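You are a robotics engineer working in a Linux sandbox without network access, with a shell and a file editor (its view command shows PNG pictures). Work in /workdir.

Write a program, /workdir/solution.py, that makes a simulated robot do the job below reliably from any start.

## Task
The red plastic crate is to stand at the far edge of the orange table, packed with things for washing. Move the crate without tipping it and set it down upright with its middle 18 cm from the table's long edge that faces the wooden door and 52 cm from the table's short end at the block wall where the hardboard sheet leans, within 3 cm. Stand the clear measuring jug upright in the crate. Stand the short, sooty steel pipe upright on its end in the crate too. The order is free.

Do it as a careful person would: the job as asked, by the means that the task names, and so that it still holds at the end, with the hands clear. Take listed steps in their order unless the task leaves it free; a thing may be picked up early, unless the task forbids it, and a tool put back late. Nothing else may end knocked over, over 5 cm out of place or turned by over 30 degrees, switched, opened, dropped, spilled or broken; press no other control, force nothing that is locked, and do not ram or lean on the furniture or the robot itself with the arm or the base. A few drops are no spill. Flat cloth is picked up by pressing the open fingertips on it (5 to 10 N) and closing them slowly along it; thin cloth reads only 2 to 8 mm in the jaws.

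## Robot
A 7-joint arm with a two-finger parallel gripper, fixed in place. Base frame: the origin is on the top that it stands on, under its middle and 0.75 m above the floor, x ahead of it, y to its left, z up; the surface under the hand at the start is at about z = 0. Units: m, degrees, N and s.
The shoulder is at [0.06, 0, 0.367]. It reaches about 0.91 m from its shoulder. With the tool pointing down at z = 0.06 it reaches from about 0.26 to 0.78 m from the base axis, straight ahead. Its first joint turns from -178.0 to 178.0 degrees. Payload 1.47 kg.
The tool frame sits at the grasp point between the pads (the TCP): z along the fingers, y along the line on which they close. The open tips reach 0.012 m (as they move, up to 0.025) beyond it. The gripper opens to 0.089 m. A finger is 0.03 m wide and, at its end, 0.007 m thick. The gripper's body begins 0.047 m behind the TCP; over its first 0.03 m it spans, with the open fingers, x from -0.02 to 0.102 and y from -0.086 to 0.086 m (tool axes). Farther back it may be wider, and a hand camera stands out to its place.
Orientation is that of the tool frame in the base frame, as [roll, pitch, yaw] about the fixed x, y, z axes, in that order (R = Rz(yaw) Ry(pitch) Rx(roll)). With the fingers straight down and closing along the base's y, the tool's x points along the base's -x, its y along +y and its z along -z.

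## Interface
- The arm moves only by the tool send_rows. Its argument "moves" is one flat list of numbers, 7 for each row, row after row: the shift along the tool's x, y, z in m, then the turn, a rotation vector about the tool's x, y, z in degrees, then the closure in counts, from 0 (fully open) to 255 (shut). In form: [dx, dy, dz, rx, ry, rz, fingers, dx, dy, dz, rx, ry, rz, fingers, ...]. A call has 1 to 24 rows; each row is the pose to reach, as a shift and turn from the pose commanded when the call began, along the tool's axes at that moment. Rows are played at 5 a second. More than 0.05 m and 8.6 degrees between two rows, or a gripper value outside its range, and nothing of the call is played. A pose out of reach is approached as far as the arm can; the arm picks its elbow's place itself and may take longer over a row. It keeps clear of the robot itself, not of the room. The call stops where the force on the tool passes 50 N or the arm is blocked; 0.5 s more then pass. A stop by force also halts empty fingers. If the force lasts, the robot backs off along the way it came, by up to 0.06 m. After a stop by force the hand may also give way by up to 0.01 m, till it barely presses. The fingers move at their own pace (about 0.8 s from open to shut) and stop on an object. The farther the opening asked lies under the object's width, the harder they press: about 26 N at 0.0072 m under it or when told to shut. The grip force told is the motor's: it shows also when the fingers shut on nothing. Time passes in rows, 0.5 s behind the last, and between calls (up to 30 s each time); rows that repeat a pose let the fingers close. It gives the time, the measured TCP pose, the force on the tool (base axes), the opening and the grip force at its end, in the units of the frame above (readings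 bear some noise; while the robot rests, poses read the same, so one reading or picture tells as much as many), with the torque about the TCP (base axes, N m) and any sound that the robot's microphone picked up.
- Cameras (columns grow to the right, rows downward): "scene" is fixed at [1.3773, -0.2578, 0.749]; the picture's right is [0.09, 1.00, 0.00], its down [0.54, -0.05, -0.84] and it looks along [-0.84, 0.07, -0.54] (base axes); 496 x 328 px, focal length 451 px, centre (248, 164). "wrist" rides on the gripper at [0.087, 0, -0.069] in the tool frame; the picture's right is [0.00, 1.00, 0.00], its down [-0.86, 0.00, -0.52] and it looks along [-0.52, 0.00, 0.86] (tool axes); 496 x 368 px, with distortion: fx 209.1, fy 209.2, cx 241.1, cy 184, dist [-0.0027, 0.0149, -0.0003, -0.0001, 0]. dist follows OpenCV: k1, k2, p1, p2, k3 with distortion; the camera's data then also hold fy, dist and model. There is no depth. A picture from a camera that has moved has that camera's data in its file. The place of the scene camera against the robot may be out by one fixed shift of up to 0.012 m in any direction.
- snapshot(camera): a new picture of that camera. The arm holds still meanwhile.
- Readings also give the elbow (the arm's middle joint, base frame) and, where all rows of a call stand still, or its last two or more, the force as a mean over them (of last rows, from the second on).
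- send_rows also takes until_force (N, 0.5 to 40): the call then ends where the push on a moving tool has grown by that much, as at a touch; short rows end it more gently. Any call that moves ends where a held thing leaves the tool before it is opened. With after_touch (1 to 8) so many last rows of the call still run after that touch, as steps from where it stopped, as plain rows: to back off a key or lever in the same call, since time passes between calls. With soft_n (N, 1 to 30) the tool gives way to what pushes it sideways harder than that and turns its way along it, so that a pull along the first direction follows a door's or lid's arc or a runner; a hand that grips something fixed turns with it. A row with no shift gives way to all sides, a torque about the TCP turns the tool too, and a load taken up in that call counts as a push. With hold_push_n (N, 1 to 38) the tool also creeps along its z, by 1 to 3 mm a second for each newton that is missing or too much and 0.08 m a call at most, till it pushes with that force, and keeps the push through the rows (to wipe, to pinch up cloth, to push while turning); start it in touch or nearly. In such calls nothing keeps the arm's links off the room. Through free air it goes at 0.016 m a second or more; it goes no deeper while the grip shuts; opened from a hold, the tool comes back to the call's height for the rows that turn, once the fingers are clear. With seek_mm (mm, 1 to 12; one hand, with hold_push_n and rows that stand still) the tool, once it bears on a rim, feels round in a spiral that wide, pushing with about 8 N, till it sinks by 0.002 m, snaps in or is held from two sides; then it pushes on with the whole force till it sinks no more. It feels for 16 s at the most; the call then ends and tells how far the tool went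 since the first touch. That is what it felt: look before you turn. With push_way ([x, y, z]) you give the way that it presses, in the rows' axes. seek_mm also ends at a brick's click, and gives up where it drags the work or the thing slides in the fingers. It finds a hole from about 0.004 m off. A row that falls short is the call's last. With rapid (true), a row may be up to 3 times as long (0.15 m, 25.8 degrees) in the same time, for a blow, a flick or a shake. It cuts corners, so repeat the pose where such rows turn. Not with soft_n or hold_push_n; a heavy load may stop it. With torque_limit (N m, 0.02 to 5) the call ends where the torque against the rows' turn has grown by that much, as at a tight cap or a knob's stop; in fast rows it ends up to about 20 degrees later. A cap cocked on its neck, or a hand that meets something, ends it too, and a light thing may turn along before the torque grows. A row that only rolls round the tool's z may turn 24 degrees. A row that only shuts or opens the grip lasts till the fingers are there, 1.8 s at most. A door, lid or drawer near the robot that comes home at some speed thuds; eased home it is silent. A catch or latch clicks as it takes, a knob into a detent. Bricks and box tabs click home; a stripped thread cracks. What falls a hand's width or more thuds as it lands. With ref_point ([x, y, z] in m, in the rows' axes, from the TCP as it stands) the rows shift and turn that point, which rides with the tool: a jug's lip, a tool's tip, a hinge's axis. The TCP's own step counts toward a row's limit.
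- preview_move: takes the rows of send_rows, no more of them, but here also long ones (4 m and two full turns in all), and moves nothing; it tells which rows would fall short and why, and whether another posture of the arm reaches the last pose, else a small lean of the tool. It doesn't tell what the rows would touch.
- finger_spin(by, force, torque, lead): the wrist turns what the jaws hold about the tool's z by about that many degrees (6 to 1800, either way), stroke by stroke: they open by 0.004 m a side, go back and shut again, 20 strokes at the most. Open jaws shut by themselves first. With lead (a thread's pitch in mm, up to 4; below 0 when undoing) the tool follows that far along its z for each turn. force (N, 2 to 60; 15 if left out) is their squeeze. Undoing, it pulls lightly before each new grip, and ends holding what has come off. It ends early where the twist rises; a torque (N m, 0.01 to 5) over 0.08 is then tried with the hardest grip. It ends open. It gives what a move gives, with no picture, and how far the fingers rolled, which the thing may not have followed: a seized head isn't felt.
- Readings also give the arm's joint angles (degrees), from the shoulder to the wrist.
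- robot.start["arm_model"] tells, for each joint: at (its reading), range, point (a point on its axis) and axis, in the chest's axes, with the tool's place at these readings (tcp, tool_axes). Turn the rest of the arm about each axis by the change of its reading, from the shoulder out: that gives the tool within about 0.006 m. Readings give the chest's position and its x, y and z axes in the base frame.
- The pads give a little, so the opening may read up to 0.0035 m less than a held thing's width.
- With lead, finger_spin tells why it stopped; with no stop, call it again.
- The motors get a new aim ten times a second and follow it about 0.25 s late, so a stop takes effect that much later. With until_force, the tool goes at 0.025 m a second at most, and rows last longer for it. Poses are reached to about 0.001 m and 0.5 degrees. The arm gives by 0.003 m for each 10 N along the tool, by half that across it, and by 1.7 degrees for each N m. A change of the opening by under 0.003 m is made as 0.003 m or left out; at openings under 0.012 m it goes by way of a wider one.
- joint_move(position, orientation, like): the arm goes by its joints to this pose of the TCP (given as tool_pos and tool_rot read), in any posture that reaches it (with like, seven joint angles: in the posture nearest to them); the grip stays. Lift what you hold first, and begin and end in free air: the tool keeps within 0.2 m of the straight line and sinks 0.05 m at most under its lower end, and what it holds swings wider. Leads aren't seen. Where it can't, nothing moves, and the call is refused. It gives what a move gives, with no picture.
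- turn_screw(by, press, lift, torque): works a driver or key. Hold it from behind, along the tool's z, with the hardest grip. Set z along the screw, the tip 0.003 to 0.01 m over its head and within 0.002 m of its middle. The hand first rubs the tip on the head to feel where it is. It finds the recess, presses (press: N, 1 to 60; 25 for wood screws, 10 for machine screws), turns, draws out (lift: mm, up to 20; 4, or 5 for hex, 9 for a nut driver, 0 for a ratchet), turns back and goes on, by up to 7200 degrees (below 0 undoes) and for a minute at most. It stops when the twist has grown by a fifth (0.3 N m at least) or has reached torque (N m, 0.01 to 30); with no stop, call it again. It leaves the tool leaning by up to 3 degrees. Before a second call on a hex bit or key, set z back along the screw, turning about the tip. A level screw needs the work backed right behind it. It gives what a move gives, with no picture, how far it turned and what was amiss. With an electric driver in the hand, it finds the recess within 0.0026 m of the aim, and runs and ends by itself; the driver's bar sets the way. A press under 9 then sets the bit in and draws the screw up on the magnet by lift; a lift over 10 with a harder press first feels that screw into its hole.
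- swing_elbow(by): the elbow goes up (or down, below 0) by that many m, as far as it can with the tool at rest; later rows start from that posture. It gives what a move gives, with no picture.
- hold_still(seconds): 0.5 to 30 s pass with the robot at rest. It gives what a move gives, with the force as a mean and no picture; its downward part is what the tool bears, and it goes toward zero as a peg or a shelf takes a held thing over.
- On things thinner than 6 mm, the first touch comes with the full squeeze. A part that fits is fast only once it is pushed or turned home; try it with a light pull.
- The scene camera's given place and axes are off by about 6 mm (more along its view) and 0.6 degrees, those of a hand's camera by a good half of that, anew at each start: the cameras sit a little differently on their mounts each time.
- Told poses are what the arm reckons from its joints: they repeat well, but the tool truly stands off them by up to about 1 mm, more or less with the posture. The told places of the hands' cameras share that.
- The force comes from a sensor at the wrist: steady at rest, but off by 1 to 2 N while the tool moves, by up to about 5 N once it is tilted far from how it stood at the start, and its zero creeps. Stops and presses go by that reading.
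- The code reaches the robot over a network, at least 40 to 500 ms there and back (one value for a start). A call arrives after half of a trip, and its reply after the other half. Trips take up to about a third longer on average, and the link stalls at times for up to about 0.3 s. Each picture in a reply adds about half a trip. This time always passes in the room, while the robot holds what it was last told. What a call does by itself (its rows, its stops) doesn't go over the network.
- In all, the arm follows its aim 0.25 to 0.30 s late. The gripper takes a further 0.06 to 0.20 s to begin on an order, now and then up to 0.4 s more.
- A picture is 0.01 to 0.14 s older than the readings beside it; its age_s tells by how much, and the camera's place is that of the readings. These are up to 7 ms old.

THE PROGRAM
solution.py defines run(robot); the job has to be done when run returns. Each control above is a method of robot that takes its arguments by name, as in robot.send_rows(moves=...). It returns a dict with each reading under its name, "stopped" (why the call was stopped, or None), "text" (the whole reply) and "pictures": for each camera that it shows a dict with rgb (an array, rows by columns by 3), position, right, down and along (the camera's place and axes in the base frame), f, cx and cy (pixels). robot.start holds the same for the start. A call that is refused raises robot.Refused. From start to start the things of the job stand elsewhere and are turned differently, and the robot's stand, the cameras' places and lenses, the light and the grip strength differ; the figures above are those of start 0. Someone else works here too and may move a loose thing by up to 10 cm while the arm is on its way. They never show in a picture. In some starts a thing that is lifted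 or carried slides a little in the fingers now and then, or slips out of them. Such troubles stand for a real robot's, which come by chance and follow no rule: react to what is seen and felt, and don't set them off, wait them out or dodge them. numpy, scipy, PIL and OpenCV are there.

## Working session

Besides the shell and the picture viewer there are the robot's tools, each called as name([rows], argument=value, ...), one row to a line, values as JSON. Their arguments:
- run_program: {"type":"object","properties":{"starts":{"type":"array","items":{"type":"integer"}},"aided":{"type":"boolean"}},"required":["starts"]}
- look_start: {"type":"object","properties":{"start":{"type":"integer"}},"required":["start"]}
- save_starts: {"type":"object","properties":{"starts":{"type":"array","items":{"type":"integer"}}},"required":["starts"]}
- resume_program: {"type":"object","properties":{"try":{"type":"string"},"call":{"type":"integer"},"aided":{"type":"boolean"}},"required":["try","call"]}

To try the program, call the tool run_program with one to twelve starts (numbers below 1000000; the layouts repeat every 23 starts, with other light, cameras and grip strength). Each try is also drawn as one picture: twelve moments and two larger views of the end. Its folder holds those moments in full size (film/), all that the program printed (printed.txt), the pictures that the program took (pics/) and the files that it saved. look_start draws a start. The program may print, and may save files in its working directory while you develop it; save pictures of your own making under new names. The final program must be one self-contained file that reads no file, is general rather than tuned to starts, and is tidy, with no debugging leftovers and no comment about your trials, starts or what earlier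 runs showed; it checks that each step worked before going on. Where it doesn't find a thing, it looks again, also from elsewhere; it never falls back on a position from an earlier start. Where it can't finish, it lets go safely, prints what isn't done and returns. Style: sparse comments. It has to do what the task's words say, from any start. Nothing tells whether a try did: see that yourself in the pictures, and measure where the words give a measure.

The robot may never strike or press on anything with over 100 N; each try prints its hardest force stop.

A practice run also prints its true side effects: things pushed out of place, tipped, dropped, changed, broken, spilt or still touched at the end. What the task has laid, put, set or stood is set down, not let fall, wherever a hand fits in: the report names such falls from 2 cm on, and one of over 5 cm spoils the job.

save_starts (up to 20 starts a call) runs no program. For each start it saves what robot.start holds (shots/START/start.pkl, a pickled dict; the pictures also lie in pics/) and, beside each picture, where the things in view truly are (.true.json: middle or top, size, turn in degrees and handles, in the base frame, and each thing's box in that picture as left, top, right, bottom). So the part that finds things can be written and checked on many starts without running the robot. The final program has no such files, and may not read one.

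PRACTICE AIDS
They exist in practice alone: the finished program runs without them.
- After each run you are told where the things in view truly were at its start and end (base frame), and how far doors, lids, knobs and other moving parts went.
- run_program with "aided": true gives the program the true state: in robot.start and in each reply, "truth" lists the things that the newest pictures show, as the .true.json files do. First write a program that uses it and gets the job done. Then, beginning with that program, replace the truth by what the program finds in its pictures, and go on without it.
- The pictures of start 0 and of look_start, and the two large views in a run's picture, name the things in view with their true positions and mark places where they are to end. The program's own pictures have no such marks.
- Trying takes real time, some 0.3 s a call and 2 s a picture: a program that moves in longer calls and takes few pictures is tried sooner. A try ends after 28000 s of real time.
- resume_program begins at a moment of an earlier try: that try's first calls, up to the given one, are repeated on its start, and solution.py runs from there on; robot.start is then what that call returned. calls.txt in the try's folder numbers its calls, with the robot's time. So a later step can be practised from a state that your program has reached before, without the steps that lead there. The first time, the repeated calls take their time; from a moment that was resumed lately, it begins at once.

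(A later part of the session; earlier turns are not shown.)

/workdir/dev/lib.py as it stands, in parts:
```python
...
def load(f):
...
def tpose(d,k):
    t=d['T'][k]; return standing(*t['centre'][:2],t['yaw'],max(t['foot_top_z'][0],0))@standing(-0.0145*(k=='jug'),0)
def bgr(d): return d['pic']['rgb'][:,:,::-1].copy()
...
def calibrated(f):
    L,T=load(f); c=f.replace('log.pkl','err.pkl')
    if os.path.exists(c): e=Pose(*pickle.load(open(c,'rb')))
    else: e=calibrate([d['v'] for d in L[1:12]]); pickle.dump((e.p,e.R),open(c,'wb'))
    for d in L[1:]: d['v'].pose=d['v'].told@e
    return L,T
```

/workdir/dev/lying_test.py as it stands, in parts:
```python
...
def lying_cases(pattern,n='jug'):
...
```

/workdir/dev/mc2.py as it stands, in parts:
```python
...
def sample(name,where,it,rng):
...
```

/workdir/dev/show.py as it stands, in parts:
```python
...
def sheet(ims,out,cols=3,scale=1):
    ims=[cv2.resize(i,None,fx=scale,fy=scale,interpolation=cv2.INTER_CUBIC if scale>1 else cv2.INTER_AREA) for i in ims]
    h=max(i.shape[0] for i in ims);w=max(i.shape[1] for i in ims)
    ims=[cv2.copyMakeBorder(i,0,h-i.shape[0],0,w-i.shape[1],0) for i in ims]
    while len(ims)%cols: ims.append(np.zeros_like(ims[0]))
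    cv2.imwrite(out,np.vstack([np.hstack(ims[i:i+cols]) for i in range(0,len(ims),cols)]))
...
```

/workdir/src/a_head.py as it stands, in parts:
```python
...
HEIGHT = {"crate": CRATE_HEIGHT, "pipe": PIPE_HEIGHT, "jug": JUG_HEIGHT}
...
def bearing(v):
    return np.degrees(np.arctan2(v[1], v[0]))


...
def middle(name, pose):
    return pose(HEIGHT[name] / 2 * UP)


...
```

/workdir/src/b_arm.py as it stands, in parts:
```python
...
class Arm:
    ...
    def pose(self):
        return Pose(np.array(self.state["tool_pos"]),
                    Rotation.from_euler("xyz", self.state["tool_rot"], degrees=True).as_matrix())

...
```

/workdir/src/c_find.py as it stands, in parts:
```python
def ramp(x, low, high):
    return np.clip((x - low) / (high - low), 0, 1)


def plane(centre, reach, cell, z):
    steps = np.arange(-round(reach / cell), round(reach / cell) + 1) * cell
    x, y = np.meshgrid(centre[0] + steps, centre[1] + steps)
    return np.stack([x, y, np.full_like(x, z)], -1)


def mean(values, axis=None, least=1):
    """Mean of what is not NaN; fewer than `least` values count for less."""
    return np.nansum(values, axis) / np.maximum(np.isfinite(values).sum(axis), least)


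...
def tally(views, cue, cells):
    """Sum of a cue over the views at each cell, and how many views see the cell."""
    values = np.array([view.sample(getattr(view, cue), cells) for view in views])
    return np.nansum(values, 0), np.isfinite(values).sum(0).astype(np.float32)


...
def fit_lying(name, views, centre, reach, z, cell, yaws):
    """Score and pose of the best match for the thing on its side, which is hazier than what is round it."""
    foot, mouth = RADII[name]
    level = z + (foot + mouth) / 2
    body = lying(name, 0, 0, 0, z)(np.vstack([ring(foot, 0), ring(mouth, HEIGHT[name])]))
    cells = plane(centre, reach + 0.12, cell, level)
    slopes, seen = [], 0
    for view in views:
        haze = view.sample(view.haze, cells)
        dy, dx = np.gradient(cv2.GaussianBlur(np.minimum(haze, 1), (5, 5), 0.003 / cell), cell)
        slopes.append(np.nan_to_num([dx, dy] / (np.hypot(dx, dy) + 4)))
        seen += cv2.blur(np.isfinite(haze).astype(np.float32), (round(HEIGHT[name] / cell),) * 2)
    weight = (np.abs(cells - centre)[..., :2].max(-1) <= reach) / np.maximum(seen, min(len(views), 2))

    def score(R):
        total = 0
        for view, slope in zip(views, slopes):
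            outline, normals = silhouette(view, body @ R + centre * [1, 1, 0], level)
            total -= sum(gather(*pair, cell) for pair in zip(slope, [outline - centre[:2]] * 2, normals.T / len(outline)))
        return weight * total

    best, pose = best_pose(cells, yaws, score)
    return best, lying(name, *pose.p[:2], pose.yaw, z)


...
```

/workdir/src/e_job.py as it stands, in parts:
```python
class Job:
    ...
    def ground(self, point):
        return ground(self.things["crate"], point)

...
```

```bash
cd /workdir; ls runs | tail -30; cat dev/tr.sh; cat dev/tail.py; cat dev/drop.py; cat dev/resume.py; dev/tr.sh runs/022_start210 "." 200 | head -70
```

```text
015_start107
015_start93
015_start95
015_start96
015_start98
015_start99
016_start200
016_start201
016_start202
016_start203
016_start204
016_start205
016_start206
016_start207
017_start210
017_start212
017_start214
017_start216
017_start218
017_start219
017_start221
017_start223
018_start210
018_start212
018_start216
018_start221
019_start212
020_start216
021_start221
022_start210
#!/bin/bash
grep -E "${2:-pack:|slide|reach:}" $1/trace.txt | grep -v "snaps\|set_open.*reach\|hold_" | sed 's/_sabotage[:a-z]*<//g; s/<step[:a-z]*//; s/<pack:[a-z]*//; s/; the commanded pose is//; s/stopped in row/row/; s/send_ //' | cut -c1-${3:-190}

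import pickle, faulthandler, sys as _sys, time as _time
_NAMES=dict(crate='plastic crate',jug='measuring jug',pipe='steel pipe mould')
class _Proxy:
    def __init__(s,robot):
        s._r=robot; s.start=robot.start; s.Refused=robot.Refused; s._f=open('trace.txt','w',buffering=1); s._n=0; s._last={}; s._o=robot.start
        s.log=[dict(tag='start',pic=robot.start['pictures']['scene'],truth=robot.start.get('truth'),start={k:v for k,v in robot.start.items() if k!='pictures'},wrist=robot.start['pictures']['wrist'])]
    def __getattr__(s,name):
        def call(**kw):
            fr=_sys._getframe(1); st=[]
            while fr and len(st)<12:
                if fr.f_code.co_name not in('play','follow','run','_run','<module>','work','call','joint_move','take'): st.append(fr.f_code.co_name+(':'+fr.f_locals['name'] if isinstance(fr.f_locals.get('name'),str) else ''))
                if fr.f_code.co_name=='work': break
                fr=fr.f_back
            where='<'.join(st[:3]); s._n+=1
            try: o=getattr(s._r,name)(**kw)
            except s.Refused as e:
                print(s._n,name,where,'REFUSED',e,file=s._f); raise
            line=f"{s._n} {name[:5]} {where}"
            if 'tool_pos' in o:
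                s._o=o; line+=f" t{o['t']:.0f} {o['tool_pos']} F{o['contact_force']} o{o['opening']}"
                snd=[l for l in o['text'].split('\n') if 'sound' in l or 'heard' in l]
                line+=(' STOP '+o['stopped'][:70] if o['stopped'] else '')+' '.join(snd)
            for k,n in _NAMES.items():
                for t in o.get('truth') or []:
                    v=(t.get('centre'),t.get('yaw'),t.get('tilt'),t.get('foot_top_z',[0])[0])
                    if t['name']==n and s._last.get(k)!=v: s._last[k]=v; line+=f" |{k} {v}"
            if name=='snapshot':
                line+=f' #{len(s.log)}'
                s.log.append(dict(tag=where,pic=o['pictures'][kw['camera']],p=np.array(s._o['tool_pos']),R=Rotation.from_euler('xyz',s._o['tool_rot'],degrees=True).as_matrix(),opening=s._o['opening'],truth=o.get('truth')))
            print(line,file=s._f)
            return o
        return call
_run=run
def run(robot):
    faulthandler.dump_traceback_later(1200, exit=True)
    p=_Proxy(_Resumed(robot) if '_Resumed' in globals() else robot)
    try: _run(p)
    finally:
        faulthandler.cancel_dump_traceback_later()
        pickle.dump(globals().get('LOG') or p.log,open('log.pkl','wb'))

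import sys as _s
_play=Arm.play; _dropped=set(); _rng=None; DROP=dict(share=(0.3,1.0),names=('jug',),tilt=25)
def _sabotage(self,poses,**o):
    global _rng
    fr=_s._getframe(2); name=fr.f_locals.get('name')
    if _rng is None: _rng=np.random.default_rng(int(1e4*abs(sum(self.robot.start['pictures']['wrist']['position'])))+int(self.robot.start['pictures']['wrist']['rgb'].sum())%1000)
    if fr.f_code.co_name=='pack' and self.closure==255 and len(poses)>12 and name not in _dropped and name in DROP['names']:
        _dropped.add(name); k=int(len(poses)*min(1,_rng.uniform(DROP['share'][0],2*DROP['share'][1]-DROP['share'][0])))
        _play(self,poses[:k]); p=self.pose
        _play(self,[Pose(p.p,turn(heading(a),DROP['tilt']*s)@p.R) for a in [_rng.uniform(0,360)] for s in (.25,.5,.75,1)])
        self.set_opening(0.06 if name=='pipe' else 0.04); self.set_opening(0)
        return False
    return _play(self,poses,**o)
Arm.play=_sabotage


_MODEL={'at': [-49.15, -23.67, 10.9, 137.26, 4.83, 66.07, 138.9], 'range': [[-175.0, 175.0], [-116.0, 118.0], [-175.0, 175.0], [-3.0, 181.0], [-175.0, 175.0], [-95.0, 178.0], [-175.0, 175.0]], 'point': [[0.06, 0.0, 0.0], [0.06, 0.0, 0.0], [-0.0169, 0.089, 0.2684], [0.0214, 0.0598, 0.2891], [0.2853, -0.1617, 0.221], [0.2853, -0.1617, 0.221], [0.3427, -0.2116, 0.124]], 'axis': [[0.0, 0.0, 1.0], [0.7564, 0.6541, 0.0], [-0.2626, 0.3037, 0.9158], [0.6295, 0.7733, -0.0759], [0.6892, -0.6008, -0.405], [0.6575, 0.7535, 0.0011], [0.0012, 0.0004, -1.0]], 'slides': [False, False, False, False, False, False, False], 'tcp': [0.3429, -0.2116, -0.0258], 'tool_axes': [[-1.0, 0.0001, -0.0012], [0.0001, 1.0, 0.0004], [0.0012, 0.0004, -1.0]]}; _CHEST=[0.0001, 0.0001, 0.367]
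class _Resumed:
    def __init__(s,r):
        s._r=r; s.Refused=r.Refused; o=r.hold_still(seconds=0.5); p=r.snapshot(camera='wrist')
        s.start=dict(o,pictures=dict(wrist=p['pictures']['wrist'],scene=p['pictures']['wrist']),truth=p.get('truth'),arm_model=_MODEL); s.start['chest position']=_CHEST
    def __getattr__(s,n): return getattr(s._r,n)
1 set_opening<look_round<survey t185 [0.1359, -0.7344, 0.2909] F[0.3, 0.1, 0.0] o0.0888 |crate ([0.505, -0.569, 0.085], 45.0, 0, 0.0) |jug ([0.107, -0.848, 0.048], -62.0, 86, -0.049) |pipe ([-0.005, -
2 joint travel<look_round<look_round t187 [-0.1647, -0.3896, 0.6] F[0.5, 1.6, -1.8] o0.0888
4 joint travel<look_round<look_round t190 [0.1392, -0.4425, 0.5998] F[1.1, 0.0, -0.4] o0.0888
6 joint travel<look_round<look_round t192 [0.405, -0.289, 0.5999] F[0.9, -0.4, 0.9] o0.0888
8 joint travel<look_round<look_round t196 [0.51, -0.0008, 0.5998] F[0.9, -0.6, 2.1] o0.0888
10 joint travel<look_round<look_round t198 [0.4045, 0.2889, 0.6004] F[0.6, 0.0, 2.4] o0.0888
12 joint travel<look_round<look_round t202 [0.1391, 0.4433, 0.6001] F[0.4, 0.5, 1.9] o0.0888
14 joint travel<look_at<survey t212 [0.3061, -0.7574, 0.4913] F[1.4, 0.9, -0.4] o0.0888
16 joint travel<look_at<survey t215 [0.5329, -0.6548, 0.4895] F[1.1, 0.5, 0.6] o0.0888
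18 joint travel<look_at<survey t219 [0.2388, -0.71, 0.3576] F[0.6, -0.3, 1.2] o0.0888
20 joint travel<look_at<survey t224 [0.179, -0.4208, 0.3572] F[0.4, 1.0, -1.4] o0.0888
22 joint travel<look_at<survey t227 [0.3834, -0.0717, 0.3971] F[0.6, 0.1, -0.1] o0.0888
24 joint travel<look_at<locate:crate t239 [0.4725, -0.5255, 0.4849] F[0.3, -0.5, 0.1] o0.0888
26 joint travel<look_at<locate:jug t243 [-0.0612, -0.5301, 0.365] F[0.2, 0.5, -0.7] o0.0888
28 joint travel<look_at<locate:jug t246 [-0.1592, -0.4474, 0.3509] F[0.9, 0.0, 0.4] o0.0888
30 joint travel<look_at<find_fallen:jug t252 [-0.0675, -0.6018, 0.3246] F[0.4, 0.3, -0.7] o0.0888
32 joint travel<look_at<find_fallen:jug t255 [-0.163, -0.527, 0.3118] F[0.7, 0.1, 0.5] o0.0888
34 joint travel<look_at<find_fallen:jug t261 [0.0501, -0.5729, 0.3121] F[0.2, 1.7, -2.0] o0.0888
36 set_opening<look_round<guesses:jug t264 [0.05, -0.5728, 0.3121] F[0.1, 1.9, -2.0] o0.0888
37 joint travel<look_round<look_round t267 [-0.2845, -0.289, 0.6002] F[0.3, 1.5, -2.0] o0.0888
39 joint travel<look_round<look_round t270 [-0.0172, -0.443, 0.5999] F[0.4, 0.9, -1.1] o0.0888
41 joint travel<look_round<look_round t272 [0.2854, -0.3889, 0.6002] F[0.5, 0.2, 0.1] o0.0888
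43 joint travel<look_round<look_round t275 [0.483, -0.1535, 0.6] F[0.8, -0.6, 1.8] o0.0888
45 joint travel<look_round<look_round t278 [0.4833, 0.1534, 0.6003] F[0.7, -0.5, 2.7] o0.0888
47 joint travel<look_round<look_round t281 [0.2851, 0.3893, 0.5996] F[0.6, 0.0, 2.4] o0.0888
49 joint travel<look_round<look_round t284 [-0.0174, 0.4431, 0.6003] F[0.1, 0.8, 1.8] o0.0888
51 joint_move travel<look_at<locate:jug REFUSED it found no way there; nothing moved
52 joint travel<look_at<locate:jug t297 [-0.2974, -0.2731, 0.4497] F[0.1, 0.0, 0.3] o0.0888
53 joint travel<look_at<locate:jug t298 [-0.4342, -0.3781, 0.3653] F[0.2, 0.8, -0.8] o0.0888
55 joint travel<look_at<locate:jug t301 [-0.3501, -0.3143, 0.352] F[-0.2, 1.9, -2.1] o0.0888
57 joint travel<look_at<find_fallen:jug t306 [-0.5697, -0.2815, 0.3114] F[-0.1, 1.7, -0.4] o0.0888
59 joint travel<look_at<find_fallen:jug t307 [-0.5696, -0.2816, 0.3115] F[-0.1, 1.9, -0.5] o0.0888
61 joint travel<look_at<find_fallen:jug t309 [-0.5696, -0.2816, 0.3115] F[0.0, 1.8, -0.6] o0.0888
63 joint travel t314 [-0.5651, -0.3139, 0.2896] F[0.5, 2.8, -1.0] o0.0888
65 feel_to<reach:jug t324 [-0.5654, -0.3135, 0.1351] F[0.4, 3.0, -0.8] o0.0329
66 feel_to<reach:jug t326 [-0.5736, -0.3108, 0.1295] F[1.3, 2.5, -0.3] o0.0329 STOP row 2: the force on the tool changed by as much as was aske
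67 reach:jug t328 [-0.535, -0.3257, 0.1562] F[0.5, 3.1, -1.2] o0.0329
68 rise<travel<look_at t330 [-0.5351, -0.3263, 0.2904] F[0.2, 2.9, -1.0] o0.0329
69 joint travel<look_at<locate:crate t333 [0.4697, -0.5238, 0.4855] F[0.3, -0.1, 0.3] o0.0329
71 joint travel<look_at<locate:jug t338 [-0.5573, -0.2654, 0.3569] F[-0.2, 1.1, -0.5] o0.0329
73 joint travel<look_at<locate:jug t340 [-0.5069, -0.2932, 0.352] F[-0.2, 1.7, -0.4] o0.0329
75 joint travel<look_at<find_fallen:jug t344 [-0.5918, -0.4171, 0.3107] F[0.2, 2.6, -0.9] o0.0329
77 joint travel<look_at<find_fallen:jug t346 [-0.5917, -0.4171, 0.3104] F[0.2, 2.5, -0.8] o0.0329
79 joint travel<look_at<find_fallen:jug t348 [-0.5917, -0.4171, 0.3104] F[0.2, 2.5, -0.9] o0.0329
81 set_opening<look_round<guesses:jug t352 [-0.5922, -0.4167, 0.3104] F[0.1, 2.5, -0.8] o0.0888
82 joint travel<look_round<look_round t355 [-0.1648, -0.3889, 0.5999] F[0.4, 1.3, -1.5] o0.0888
84 joint travel<look_round<look_round t358 [0.1375, -0.4427, 0.5997] F[0.5, 0.6, -0.5] o0.0888
86 joint travel<look_round<look_round t361 [0.4045, -0.2886, 0.6005] F[0.5, -0.1, 0.8] o0.0888
88 joint travel<look_round<look_round t363 [0.5091, 0.0009, 0.5994] F[0.8, -0.4, 2.4] o0.0888
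90 joint travel<look_round<look_round t366 [0.4046, 0.2886, 0.5996] F[0.6, 0.0, 2.9] o0.0888
92 joint travel<look_round<look_round t369 [0.1381, 0.4428, 0.5997] F[0.4, 0.8, 2.3] o0.0888
94 joint travel<look_at<locate:jug t376 [-0.0622, -0.5298, 0.365] F[0.3, 0.6, -0.5] o0.0888
96 joint travel<look_at<locate:jug t380 [-0.1602, -0.4483, 0.352] F[0.8, 0.2, 0.4] o0.0888
98 joint travel<look_at<find_fallen:jug t385 [-0.0705, -0.6015, 0.3248] F[0.0, 0.6, -0.4] o0.0888
100 joint travel<look_at<find_fallen:jug t389 [-0.1664, -0.5268, 0.311] F[0.7, 0.1, 0.3] o0.0888
102 joint travel<look_at<find_fallen:jug t395 [0.0467, -0.5732, 0.3115] F[0.1, 1.9, -1.6] o0.0888
104 joint travel<look_at<locate:jug t399 [-0.4455, -0.3705, 0.3644] F[0.2, 0.9, -0.9] o0.0888
106 joint travel<look_at<locate:jug t402 [-0.3613, -0.3084, 0.3513] F[0.4, 2.2, -1.5] o0.0888
108 joint travel<look_at<find_fallen:jug t406 [-0.5917, -0.4217, 0.3245] F[0.3, 0.9, -0.9] o0.0888
110 joint travel<look_at<find_fallen:jug t409 [-0.5093, -0.3689, 0.3117] F[0.6, 1.7, -1.9] o0.0888
112 joint travel<look_at<find_fallen:jug t413 [-0.4886, -0.4846, 0.3109] F[0.5, 2.3, -1.1] o0.0888
114 joint travel<look_at<locate:jug t417 [0.3967, -0.6697, 0.3651] F[0.4, 0.1, 0.3] o0.0888
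116 joint travel<look_at<locate:jug t420 [0.2678, -0.6696, 0.3516] F[0.8, -0.4, 2.0] o0.0888
118 joint travel<look_at<find_fallen:jug t425 [0.3514, -0.5779, 0.3243] F[0.4, 0.0, 0.2] o0.0888
120 joint travel<look_at<find_fallen:jug t428 [0.2307, -0.5801, 0.3115] F[1.1, -0.3, 1.9] o0.0888
122 joint travel<look_at<find_fallen:jug t434 [0.4248, -0.4824, 0.3112] F[0.7, 1.3, -1.1] o0.0888
124 joint travel<look_at<locate:crate t438 [0.4716, -0.5227, 0.4846] F[0.8, -0.3, 0.4] o0.0888
126 joint travel<look_at<locate:jug t443 [-0.5578, -0.2658, 0.3562] F[0.3, 1.4, -0.4] o0.0888
128 joint travel<look_at<locate:jug t445 [-0.5065, -0.2932, 0.3522] F[0.2, 2.0, -0.3] o0.0888
130 joint travel<look_at<find_fallen:jug t449 [-0.5921, -0.4175, 0.31] F[0.5, 2.3, -0.8] o0.0888
```

```bash
cd /workdir; cat dev/pics.py; cat dev/lib.py; cat dev/lying_test.py; grep snaps runs/022_start210/trace.txt | sed -n 12,32p | cut -c1-100; cat runs/022_start210/printed.txt
```

```text
import sys,cv2,numpy as np
d=sys.argv[1]; idx=eval(sys.argv[2]); cols=int(sys.argv[3]); sc=float(sys.argv[4])
ims=[]
for i in idx:
    im=cv2.imread(f'{d}/pics/{i:03d}_wrist.png')
    im=cv2.resize(im,None,fx=sc,fy=sc,interpolation=cv2.INTER_CUBIC)
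    cv2.putText(im,str(i),(5,20),0,0.7,(255,255,0),2); ims.append(im)
while len(ims)%cols: ims.append(ims[0]*0)
cv2.imwrite('/tmp/sheet.png',np.vstack([np.hstack(ims[i:i+cols]) for i in range(0,len(ims),cols)]))
import sys,glob,pickle,time,os,warnings
sys.path.insert(0,'/workdir/dev'); from show import sheet
exec(''.join(open(f'/workdir/src/{n}.py').read() for n in ['a_head','b_arm','c_view','c_find','d_plan'] if os.path.exists(f'/workdir/src/{n}.py')))
np.set_printoptions(suppress=True,linewidth=200,precision=3)
NAMES=dict(crate='plastic crate',jug='measuring jug',pipe='steel pipe mould')
def load(f):
    L=pickle.load(open(f,'rb')); T={}
    for d in L:
        for t in d.get('truth') or []: T.setdefault(t['name'],t)
    cur={k:T.get(n) for k,n in NAMES.items()}
    for d in L:
        d['vis']=set()
        for t in d.get('truth') or []:
            for k,n in NAMES.items():
                if t['name']==n: cur[k]=t; d['vis'].add(k)
        d['T']=dict(cur)
        if 'p' in d and d['tag']!='start' and d.get('cam','wrist')=='wrist':
            d['v']=View(d['pic'],Pose(d['p'],d['R']),d.get('opening',0.089))
    st=T.get('bare back strip')
    return L,(standing(*st['top'][:2],st['yaw']) if st else None)
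def tpose(d,k):
    t=d['T'][k]; return standing(*t['centre'][:2],t['yaw'],max(t['foot_top_z'][0],0))@standing(-0.0145*(k=='jug'),0)
def bgr(d): return d['pic']['rgb'][:,:,::-1].copy()
def draw(im,v,pts,col=(0,255,0),sc=1,closed=True):
    uv=(v.project(pts)[0]+0.5)*sc-0.5
    cv2.polylines(im,[(uv*16).astype(np.int32)],closed,col,1,cv2.LINE_AA,4)
def kind(d):
    t=d['tag']
    if '<' not in t:
        w=t.split(); return (w[0],w[1]) if len(w)>1 else (t,None)
    if t.startswith('look_at<locate:'): return 'top',t.split('<')[1].split(':')[1]
    if t.startswith('still_there'): 
        n=t.split('<')[0].split(':')[1]; z=d['p'][2]
        return ('high' if z>0.27 else 'near' if z>{'pipe':0.11,'jug':0.15,'crate':0.15}[n] else 'around'),n
    return ('survey' if 'look_round' in t else 'end'),None
def calibrated(f):
    L,T=load(f); c=f.replace('log.pkl','err.pkl')
    if os.path.exists(c): e=Pose(*pickle.load(open(c,'rb')))
    else: e=calibrate([d['v'] for d in L[1:12]]); pickle.dump((e.p,e.R),open(c,'wb'))
    for d in L[1:]: d['v'].pose=d['v'].told@e
    return L,T
exec(open('dev/lib.py').read())
def lying_cases(pattern,n='jug'):
    for f in sorted(glob.glob(pattern)):
        L,T=calibrated(f); last=None
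        for i,d in enumerate(L[1:-2],1):
            if all(x['tag'].startswith('look_at<') and ('find_fallen' in x['tag'] or 'locate' not in x['tag'] and 'survey' not in x['tag']) for x in L[i:i+3]) and L[i+2]['T'][n] and L[i+2]['T'][n].get('tilt',0)>20:
                t=L[i+2]['T'][n]
                if last is not None and np.linalg.norm(np.array(t['centre'])-last)<0.01: continue
                if f.startswith('runs/015'): i+=1
                last=np.array(t['centre']); yield f[5:-8],L[i:i+3],t,ground(tpose(d,'crate'),last)
if __name__=='__main__':
  ims=[]
  for tag,D,t,z in lying_cases(sys.argv[1]):
    c=np.array(t['centre']); V=[d['v'] for d in D]; n='jug'
    p=find_lying(n,V,c,z)
    if p is None: print(tag,'none'); continue
    print(tag,z,t['tilt'],f"centre {1000*p.local(c)-[14.5,0,72.5]} handle {1000*p.local(t['handles'][0])}")
    for d in D:
        u=d['v'].project(c)[0].astype(int); im=cv2.resize(bgr(d),None,fx=2,fy=2)
        if d is not D[2]:
          for r,h in zip(RADII[n],(0,HEIGHT[n])): draw(im,d['v'],p(ring(r,h)),sc=2)
          draw(im,d['v'],p(np.array([[.096,0,.045],[.096,0,.115]])),sc=2)
        ims.append(cv2.copyMakeBorder(im,150,150,150,150,0)[2*u[1]:2*u[1]+300,2*u[0]:2*u[0]+300])
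  sheet(ims,'/tmp/sheet.png',6,0.85)
25 snaps look_at<locate:crate<step #12
27 snaps look_at<locate:jug<step:jug #13
29 snaps look_at<locate:jug<step:jug #14
31 snaps look_at<find_fallen:jug<locate:jug #15
33 snaps look_at<find_fallen:jug<locate:jug #16
35 snaps look_at<find_fallen:jug<locate:jug #17
38 snaps look_round<look_round<guesses:jug #18
40 snaps look_round<look_round<guesses:jug #19
42 snaps look_round<look_round<guesses:jug #20
44 snaps look_round<look_round<guesses:jug #21
46 snaps look_round<look_round<guesses:jug #22
48 snaps look_round<look_round<guesses:jug #23
50 snaps look_round<look_round<guesses:jug #24
54 snaps look_at<locate:jug<step:jug #25
56 snaps look_at<locate:jug<step:jug #26
58 snaps look_at<find_fallen:jug<locate:jug #27
60 snaps look_at<find_fallen:jug<locate:jug #28
62 snaps look_at<find_fallen:jug<locate:jug #29
70 snaps look_at<locate:crate<step #30
72 snaps look_at<locate:jug<step:jug #31
74 snaps look_at<locate:jug<step:jug #32
Setback: the hand met something on its way to the jug
Setback: the jug is not to be seen
Setback: no way to grip the lying jug
Setback: the hand met something on its way to the jug
Setback: the hand met something on its way to the jug
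Setback: the hand met something on its way to the jug
Setback: the hand met something on its way to the jug
Setback: the hand met something on its way to the jug
Setback: the hand met something on its way to the jug
Setback: the hand met something on its way to the jug
Setback: the hand met something on its way to the jug
Setback: the hand met something on its way to the jug
Not done: the jug does not stand in the crate
```

```bash
cd /workdir; ls runs/022_start210/pics | head -5; ls runs/022_start210/pics | wc -l; cat > /tmp/s.py <<'E'
exec(open('dev/lib.py').read())
L=pickle.load(open('runs/022_start210/log.pkl','rb'))
ims=[]
for i in [13,15,16,17,25,27]:
    im=bgr(L[i]); cv2.putText(im,str(i),(5,20),0,0.7,(255,255,0),2); ims.append(im)
sheet(ims,'/tmp/sheet.png',3,1.0)
E
python /tmp/s.py
```

```text
105_wrist.json
105_wrist.png
109_wrist.json
109_wrist.png
111_wrist.json
278
```

View /tmp/sheet.png

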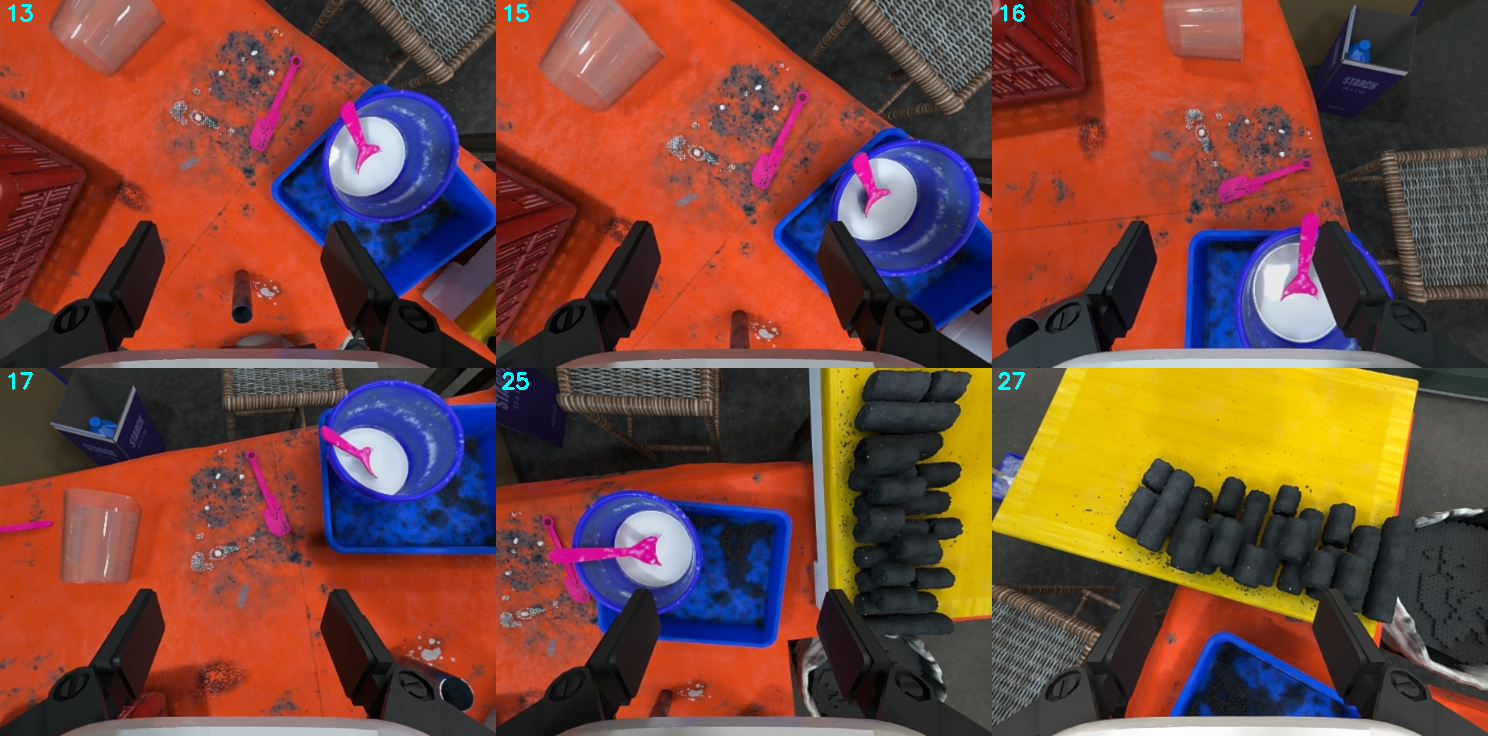

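```bash
cd /workdir; python - <<'E'
s=open('src/c_find.py').read()
old=s[s.index("    slopes, seen = [], 0\n"):s.index("    def score(R):\n        total = 0")]
new='''    slopes, window = [], (round(HEIGHT[name] / cell),) * 2
    for view in views:
        dy, dx = np.gradient(cv2.GaussianBlur(np.minimum(view.sample(view.haze, cells), 1), (5, 5), 0.003 / cell), cell)
        slopes.append(np.nan_to_num([dx, dy] / (np.hypot(dx, dy) + 4)))
    reddish, seen = (cv2.blur(image, window) for image in tally(views, "reddish", cells))
    weight = ramp(reddish / (seen + 1e-3), 0.35, 0.55) / np.maximum(seen, min(len(views), 2))
    weight *= np.abs(cells - centre)[..., :2].max(-1) <= reach

'''
s=s.replace(old,new); open('src/c_find.py','w').write(s)
E
cat > /tmp/s.py <<'E'
exec(open('dev/lib.py').read())
L,T=calibrated('runs/022_start210/log.pkl')
for i,d in enumerate(L[1:60],1):
    if 'look_at<' in d['tag'] and 'survey' not in d['tag']:
        v=d['v']; ax=v.pose.R[:,2]; c=v.pose.p-ax*v.pose.p[2]/ax[2]
        out=[]
        for n in('jug','pipe'):
            s,p=fit_lying(n,[v],c,0.25,0,0.004,range(0,360,6)); out.append(f'{n} {s:.2f} {middle(n,p)[:2]}')
        print(i,d['tag'][:28],c[:2],*out)
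E
timeout 500 python /tmp/s.py; timeout 300 python dev/lying_test.py 'runs/01[5789]*/log.pkl'
```

```text
12 look_at<locate:crate<step [ 0.443 -0.486] jug 0.58 [ 0.391 -0.626] pipe 0.61 [ 0.607 -0.718]
13 look_at<locate:jug<step:jug [-0.053 -0.501] jug 0.56 [-0.077 -0.661] pipe 0.64 [-0.101 -0.573]
14 look_at<locate:jug<step:jug [-0.106 -0.527] jug 0.57 [-0.094 -0.639] pipe 0.64 [-0.106 -0.567]
15 look_at<find_fallen:jug<loca [-0.062 -0.582] jug 0.55 [-0.078 -0.67 ] pipe 0.67 [-0.102 -0.578]
16 look_at<find_fallen:jug<loca [-0.113 -0.604] jug 0.63 [ 0.099 -0.828] pipe 0.63 [-0.105 -0.568]
17 look_at<find_fallen:jug<loca [-0.025 -0.623] jug 0.71 [ 0.111 -0.859] pipe 0.64 [-0.093 -0.571]
25 look_at<locate:jug<step:jug [-0.41 -0.36] jug 0.32 [-0.59 -0.36] pipe 0.47 [-0.49  -0.548]
26 look_at<locate:jug<step:jug [-0.428 -0.374] jug 0.19 [-0.52  -0.322] pipe 0.35 [-0.488 -0.206]
27 look_at<find_fallen:jug<loca [-0.648 -0.237] jug 0.27 [-0.616 -0.409] pipe 0.33 [-0.576 -0.365]
28 look_at<find_fallen:jug<loca [-0.648 -0.237] jug 0.27 [-0.616 -0.409] pipe 0.33 [-0.576 -0.369]
29 look_at<find_fallen:jug<loca [-0.648 -0.237] jug 0.27 [-0.616 -0.409] pipe 0.32 [-0.576 -0.369]
30 look_at<locate:crate<step [ 0.441 -0.485] jug 0.60 [ 0.389 -0.629] pipe 0.60 [ 0.413 -0.733]
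31 look_at<locate:jug<step:jug [-0.588 -0.249] jug 0.17 [-0.36  -0.149] pipe 0.27 [-0.34  -0.105]
32 look_at<locate:jug<step:jug [-0.592 -0.246] jug 0.23 [-0.556 -0.338] pipe 0.28 [-0.58 -0.31]
33 look_at<find_fallen:jug<loca [-0.729 -0.359] jug 0.30 [-0.485 -0.271] pipe 0.27 [-0.641 -0.427]
34 look_at<find_fallen:jug<loca [-0.729 -0.359] jug 0.30 [-0.485 -0.271] pipe 0.26 [-0.641 -0.427]
35 look_at<find_fallen:jug<loca [-0.729 -0.359] jug 0.29 [-0.485 -0.271] pipe 0.27 [-0.641 -0.431]
42 look_at<locate:jug<step:jug [-0.054 -0.502] jug 0.55 [-0.078 -0.662] pipe 0.64 [-0.102 -0.574]
43 look_at<locate:jug<step:jug [-0.108 -0.53 ] jug 0.56 [-0.092 -0.642] pipe 0.63 [-0.104 -0.566]
44 look_at<find_fallen:jug<loca [-0.065 -0.58 ] jug 0.53 [-0.077 -0.668] pipe 0.66 [-0.101 -0.576]
45 look_at<find_fallen:jug<loca [-0.116 -0.602] jug 0.57 [-0.092 -0.65 ] pipe 0.63 [-0.104 -0.57 ]
46 look_at<find_fallen:jug<loca [-0.03  -0.623] jug 0.70 [ 0.11  -0.859] pipe 0.65 [-0.094 -0.571]
47 look_at<locate:jug<step:jug [-0.423 -0.354] jug 0.31 [-0.547 -0.354] pipe 0.49 [-0.499 -0.542]
48 look_at<locate:jug<step:jug [-0.439 -0.366] jug 0.20 [-0.571 -0.342] pipe 0.35 [-0.487 -0.206]
49 look_at<find_fallen:jug<loca [-0.573 -0.41 ] jug 0.37 [-0.565 -0.338] pipe 0.48 [-0.453 -0.182]
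50 look_at<find_fallen:jug<loca [-0.585 -0.418] jug 0.29 [-0.541 -0.358] pipe 0.43 [-0.517 -0.522]
51 look_at<find_fallen:jug<loca [-0.578 -0.465] jug 0.33 [-0.594 -0.365] pipe 0.45 [-0.518 -0.453]
52 look_at<locate:jug<step:jug [ 0.385 -0.643] jug 0.57 [ 0.521 -0.663] pipe 0.65 [ 0.521 -0.799]
53 look_at<locate:jug<step:jug [ 0.359 -0.7  ] jug 0.57 [ 0.415 -0.62 ] pipe 0.55 [ 0.415 -0.736]
54 look_at<find_fallen:jug<loca [ 0.343 -0.559] jug 0.57 [ 0.379 -0.631] pipe 0.64 [ 0.095 -0.807]
55 look_at<find_fallen:jug<loca [ 0.317 -0.608] jug 0.67 [ 0.349 -0.616] pipe 0.64 [ 0.313 -0.576]
56 look_at<find_fallen:jug<loca [ 0.398 -0.568] jug 0.53 [ 0.29 -0.62] pipe 0.61 [ 0.434 -0.456]
57 look_at<locate:crate<step [ 0.441 -0.484] jug 0.61 [ 0.389 -0.628] pipe 0.60 [ 0.413 -0.732]
58 look_at<locate:jug<step:jug [-0.588 -0.248] jug 0.28 [-0.528 -0.328] pipe 0.42 [-0.472 -0.224]
59 look_at<locate:jug<step:jug [-0.592 -0.247] jug 0.31 [-0.532 -0.311] pipe 0.54 [-0.484 -0.211]
015_start104 0.0 86 centre [ 2.542 -1.709  0.369] handle [96.563 -8.893 79.642]
015_start106 0.0 86 centre [-0.2    0.551 -2.336] handle [94.482 -2.65  74.59 ]
015_start96 0.0 86 centre [ 3.287 -1.002 -0.934] handle [97.47   6.586 77.14 ]
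015_start98 none
015_start99 0.0 86 centre [-20.391  12.601   1.807] handle [-43.639  83.687  81.711]
017_start210 0.0 86 centre [ 0.6    0.811 -1.353] handle [95.542 -2.253 75.355]
017_start212 none
017_start216 none
017_start218 none
017_start219 none
017_start221 none
019_start212 none
019_start212 none
```

```bash
cd /workdir; cat > /tmp/s.py <<'E'
exec(open('dev/lying_test.py').read().split("if __name__")[0])
for tag,D,t,z in lying_cases('runs/0[12][015789]*/log.pkl'):
    c=np.array(t['centre']); V=[d['v'] for d in D]; n='jug'
    s,p=fit_lying(n,V,c,0.04,z,0.003,range(0,360,6))
    s2,p2=fit_lying(n,V,middle(n,p),0.01,z,0.0015,bearing(p.R[:,2])+np.arange(-6,7,1.5))
    cells=plane(c,0.07,0.004,z+0.05); r,k=tally(V,'reddish',cells)
    print(tag,[d['tag'][8:20] for d in D],z,t['tilt'],f'{s:.2f} {s2:.2f} off {np.linalg.norm(middle(n,p2)-c):.3f} red {r.sum()/max(k.sum(),1):.2f} seen {k.mean():.2f}', [f"{fit_lying(n,[v],c,0.04,z,0.004,range(0,360,6))[0]:.2f}" for v in V])
E
timeout 560 python /tmp/s.py
```

```text
015_start104 ['_run_code<_r', '_run_code<_r', '_run_code<_r'] 0.0 86 0.82 0.84 off 0.017 red 0.92 seen 3.00 ['0.81', '0.83', '0.80']
015_start106 ['_run_code<_r', '_run_code<_r', '_run_code<_r'] 0.0 86 0.78 0.82 off 0.015 red 0.69 seen 3.00 ['0.80', '0.76', '0.79']
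015_start96 ['_run_code<_r', '_run_code<_r', '_run_code<_r'] 0.0 86 0.72 0.73 off 0.018 red 0.57 seen 3.00 ['0.66', '0.74', '0.77']
015_start98 ['_run_code<_r', '_run_code<_r', '_run_code<_r'] 0.012 86 0.32 0.31 off 0.047 red 0.40 seen 3.00 ['0.47', '0.37', '0.42']
015_start99 ['_run_code<_r', '_run_code<_r', '_run_code<_r'] 0.0 86 0.80 0.82 off 0.014 red 0.77 seen 3.00 ['0.78', '0.80', '0.81']
017_start210 ['find_fallen:', 'find_fallen:', 'find_fallen:'] 0.0 86 0.81 0.85 off 0.015 red 0.82 seen 3.00 ['0.82', '0.79', '0.82']
017_start212 ['find_fallen:', 'find_fallen:', 'find_fallen:'] 0.012 86 0.27 0.26 off 0.058 red 0.28 seen 3.00 ['0.42', '0.28', '0.41']
017_start216 ['find_fallen:', 'find_fallen:', 'find_fallen:'] 0.012 86 0.21 0.18 off 0.058 red 0.30 seen 3.00 ['0.39', '0.35', '0.32']
017_start218 ['find_fallen:', 'find_fallen:', 'find_fallen:'] 0.0 86 0.23 0.24 off 0.036 red 0.97 seen 0.31 ['0.19', '0.10', '0.26']
017_start219 ['find_fallen:', 'find_fallen:', 'find_fallen:'] 0.012 86 0.32 0.30 off 0.050 red 0.33 seen 2.99 ['0.33', '0.41', '0.45']
017_start221 ['find_fallen:', 'find_fallen:', 'find_fallen:'] 0.012 86 0.31 0.26 off 0.044 red 0.33 seen 3.00 ['0.50', '0.37', '0.43']
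019_start212 ['find_fallen:', 'find_fallen:', 'find_fallen:'] 0.012 86 0.15 0.17 off 0.043 red 1.00 seen 0.33 ['0.19', '0.16', '0.00']
019_start212 ['find_fallen:', 'find_fallen:', 'find_fallen:'] 0.012 86 0.29 0.33 off 0.055 red 0.28 seen 3.00 ['0.32', '0.28', '0.25']
020_start216 ['find_fallen:', 'find_fallen:', 'find_fallen:'] 0.012 86 0.06 0.06 off 0.051 red 0.00 seen 0.00 ['0.10', '0.06', '0.00']
021_start221 ['find_fallen:', 'find_fallen:', 'find_fallen:'] 0.012 86 0.28 0.26 off 0.045 red 0.32 seen 3.00 ['0.49', '0.37', '0.42']
021_start221 ['find_fallen:', 'find_fallen:', 'find_fallen:'] 0.012 86 0.33 0.28 off 0.045 red 0.33 seen 3.00 ['0.43', '0.55', '0.42']
```

```bash
cd /workdir; python - <<'E'
s=open('src/c_find.py').read()
old=s[s.index("    slopes, window = [], "):s.index("    def score(R):\n        total = 0")]
new='''    slopes, seen = [], 0
    for view in views:
        haze, reddish = (view.sample(cue, cells) for cue in (view.haze, view.reddish))
        dy, dx = np.gradient(cv2.GaussianBlur(np.minimum(haze, 1), (5, 5), 0.003 / cell), cell)
        borders = cv2.dilate(np.nan_to_num(reddish), np.ones((2 * round(0.008 / cell) + 1,) * 2))
        slopes.append(np.nan_to_num(borders * [dx, dy] / (np.hypot(dx, dy) + 4)))
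        seen += cv2.blur(np.isfinite(haze).astype(np.float32), (round(HEIGHT[name] / cell),) * 2)
    weight = (np.abs(cells - centre)[..., :2].max(-1) <= reach) / np.maximum(seen, min(len(views), 2))

'''
s=s.replace(old,new); open('src/c_find.py','w').write(s)
E
timeout 560 python /tmp/s.py | cut -c1-14,62-
```

```text
015_start104 [ 0.0 86 0.82 0.84 off 0.017 red 0.92 seen 3.00 ['0.81', '0.83', '0.80']
015_start106 [ 0.0 86 0.78 0.82 off 0.015 red 0.69 seen 3.00 ['0.80', '0.76', '0.79']
015_start96 ['0.0 86 0.72 0.73 off 0.018 red 0.57 seen 3.00 ['0.66', '0.74', '0.79']
015_start98 ['0.012 86 0.61 0.62 off 0.015 red 0.40 seen 3.00 ['0.57', '0.68', '0.67']
015_start99 ['0.0 86 0.80 0.82 off 0.014 red 0.77 seen 3.00 ['0.78', '0.80', '0.81']
017_start210 [ 0.0 86 0.81 0.85 off 0.015 red 0.82 seen 3.00 ['0.82', '0.79', '0.82']
017_start212 [ 0.012 86 0.60 0.62 off 0.016 red 0.28 seen 3.00 ['0.69', '0.64', '0.68']
017_start216 [ 0.012 86 0.54 0.53 off 0.017 red 0.30 seen 3.00 ['0.65', '0.60', '0.57']
017_start218 [ 0.0 86 0.23 0.24 off 0.036 red 0.97 seen 0.31 ['0.19', '0.10', '0.26']
017_start219 [ 0.012 86 0.60 0.59 off 0.015 red 0.33 seen 2.99 ['0.62', '0.57', '0.64']
017_start221 [ 0.012 86 0.62 0.62 off 0.017 red 0.33 seen 3.00 ['0.69', '0.65', '0.67']
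019_start212 [ 0.012 86 0.15 0.17 off 0.043 red 1.00 seen 0.33 ['0.19', '0.16', '0.00']
019_start212 [ 0.012 86 0.59 0.58 off 0.015 red 0.28 seen 3.00 ['0.65', '0.61', '0.62']
020_start216 [ 0.012 86 0.06 0.06 off 0.051 red 0.00 seen 0.00 ['0.10', '0.06', '0.00']
021_start221 [ 0.012 86 0.62 0.61 off 0.015 red 0.32 seen 3.00 ['0.70', '0.68', '0.64']
021_start221 [ 0.012 86 0.64 0.63 off 0.018 red 0.33 seen 3.00 ['0.67', '0.72', '0.67']
```

```bash
cd /workdir; cat > /tmp/s2.py <<'E'
exec(open('dev/lib.py').read())
for f in sorted(glob.glob('runs/01[79]*/log.pkl')+glob.glob('runs/02*/log.pkl')):
  L,T=calibrated(f); seenp=[]
  for i,d in enumerate(L[1:-2],1):
    if all('find_fallen' in x['tag'] for x in L[i:i+3]):
        V=[x['v'] for x in L[i:i+3]]; v=V[0]; ax=v.pose.R[:,2]; c=v.pose.p-ax*v.pose.p[2]/ax[2]
        if any(np.linalg.norm(c-q)<0.03 for q in seenp): continue
        seenp.append(c)
        t=L[i+2]['T']['jug']; z=ground(tpose(d,'crate'),c)
        s,p=fit_lying('jug',V,c,0.1,z,0.003,range(0,360,6))
        s2,p2=fit_lying('jug',V,middle('jug',p),0.01,z,0.0015,bearing(p.R[:,2])+np.arange(-6,7,1.5))
        print(f[5:-8],i,z,f"{s:.2f} {s2:.2f} off {np.linalg.norm(middle('jug',p2)-t['centre']):.3f}",middle('jug',p2)[:2])
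E
timeout 560 python /tmp/s2.py
```

```text
017_start210 26 0.0 0.83 0.85 off 0.015 [ 0.098 -0.836]
017_start212 26 0.012 0.55 0.61 off 0.017 [ 0.63  -0.074]
017_start216 32 0.012 0.57 0.50 off 0.016 [ 0.493 -0.515]
017_start218 26 0.012 0.34 0.31 off 0.483 [ 0.819 -0.15 ]
017_start218 38 0.0 0.44 0.40 off 0.538 [ 1.205 -0.416]
017_start218 43 0.0 0.69 0.71 off 0.015 [ 0.693 -0.621]
017_start219 26 0.012 0.56 0.59 off 0.014 [ 0.621 -0.04 ]
017_start219 32 0.012 0.59 0.63 off 0.013 [ 0.619 -0.04 ]
017_start221 32 0.012 0.57 0.50 off 0.018 [ 0.821 -0.079]
019_start212 67 0.0 0.36 0.34 off 0.508 [ 0.363 -0.523]
019_start212 78 0.0 0.13 0.19 off 1.185 [-0.309 -0.813]
019_start212 88 0.0 0.10 0.12 off 1.187 [-0.31  -0.815]
019_start212 115 0.0 0.53 0.49 off 0.509 [ 1.042 -0.384]
019_start212 120 0.0 0.31 0.32 off 0.896 [-0.1   -0.604]
019_start212 158 0.012 0.52 0.49 off 0.008 [ 0.63  -0.075]
019_start212 178 0.012 0.57 0.58 off 0.015 [ 0.664 -0.045]
020_start216 15 0.0 0.32 0.35 off 0.534 [-0.029 -0.587]
020_start216 27 0.0 0.53 0.52 off 0.017 [ 0.503 -0.516]
021_start221 24 0.012 0.60 0.53 off 0.016 [ 0.821 -0.081]
022_start210 15 0.0 0.30 0.33 off 0.209 [-0.014 -0.678]
022_start210 27 0.0 0.14 0.16 off 0.863 [-0.573 -0.316]
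022_start210 33 0.0 0.26 0.30 off 0.866 [-0.663 -0.452]
022_start210 49 0.0 0.27 0.36 off 0.767 [-0.465 -0.337]
022_start210 54 0.012 0.36 0.33 off 0.406 [ 0.395 -0.562]
022_start210 72 0.0 0.38 0.40 off 0.931 [-0.502 -0.144]
022_start210 78 0.0 0.34 0.33 off 1.009 [-0.539 -0.074]
```

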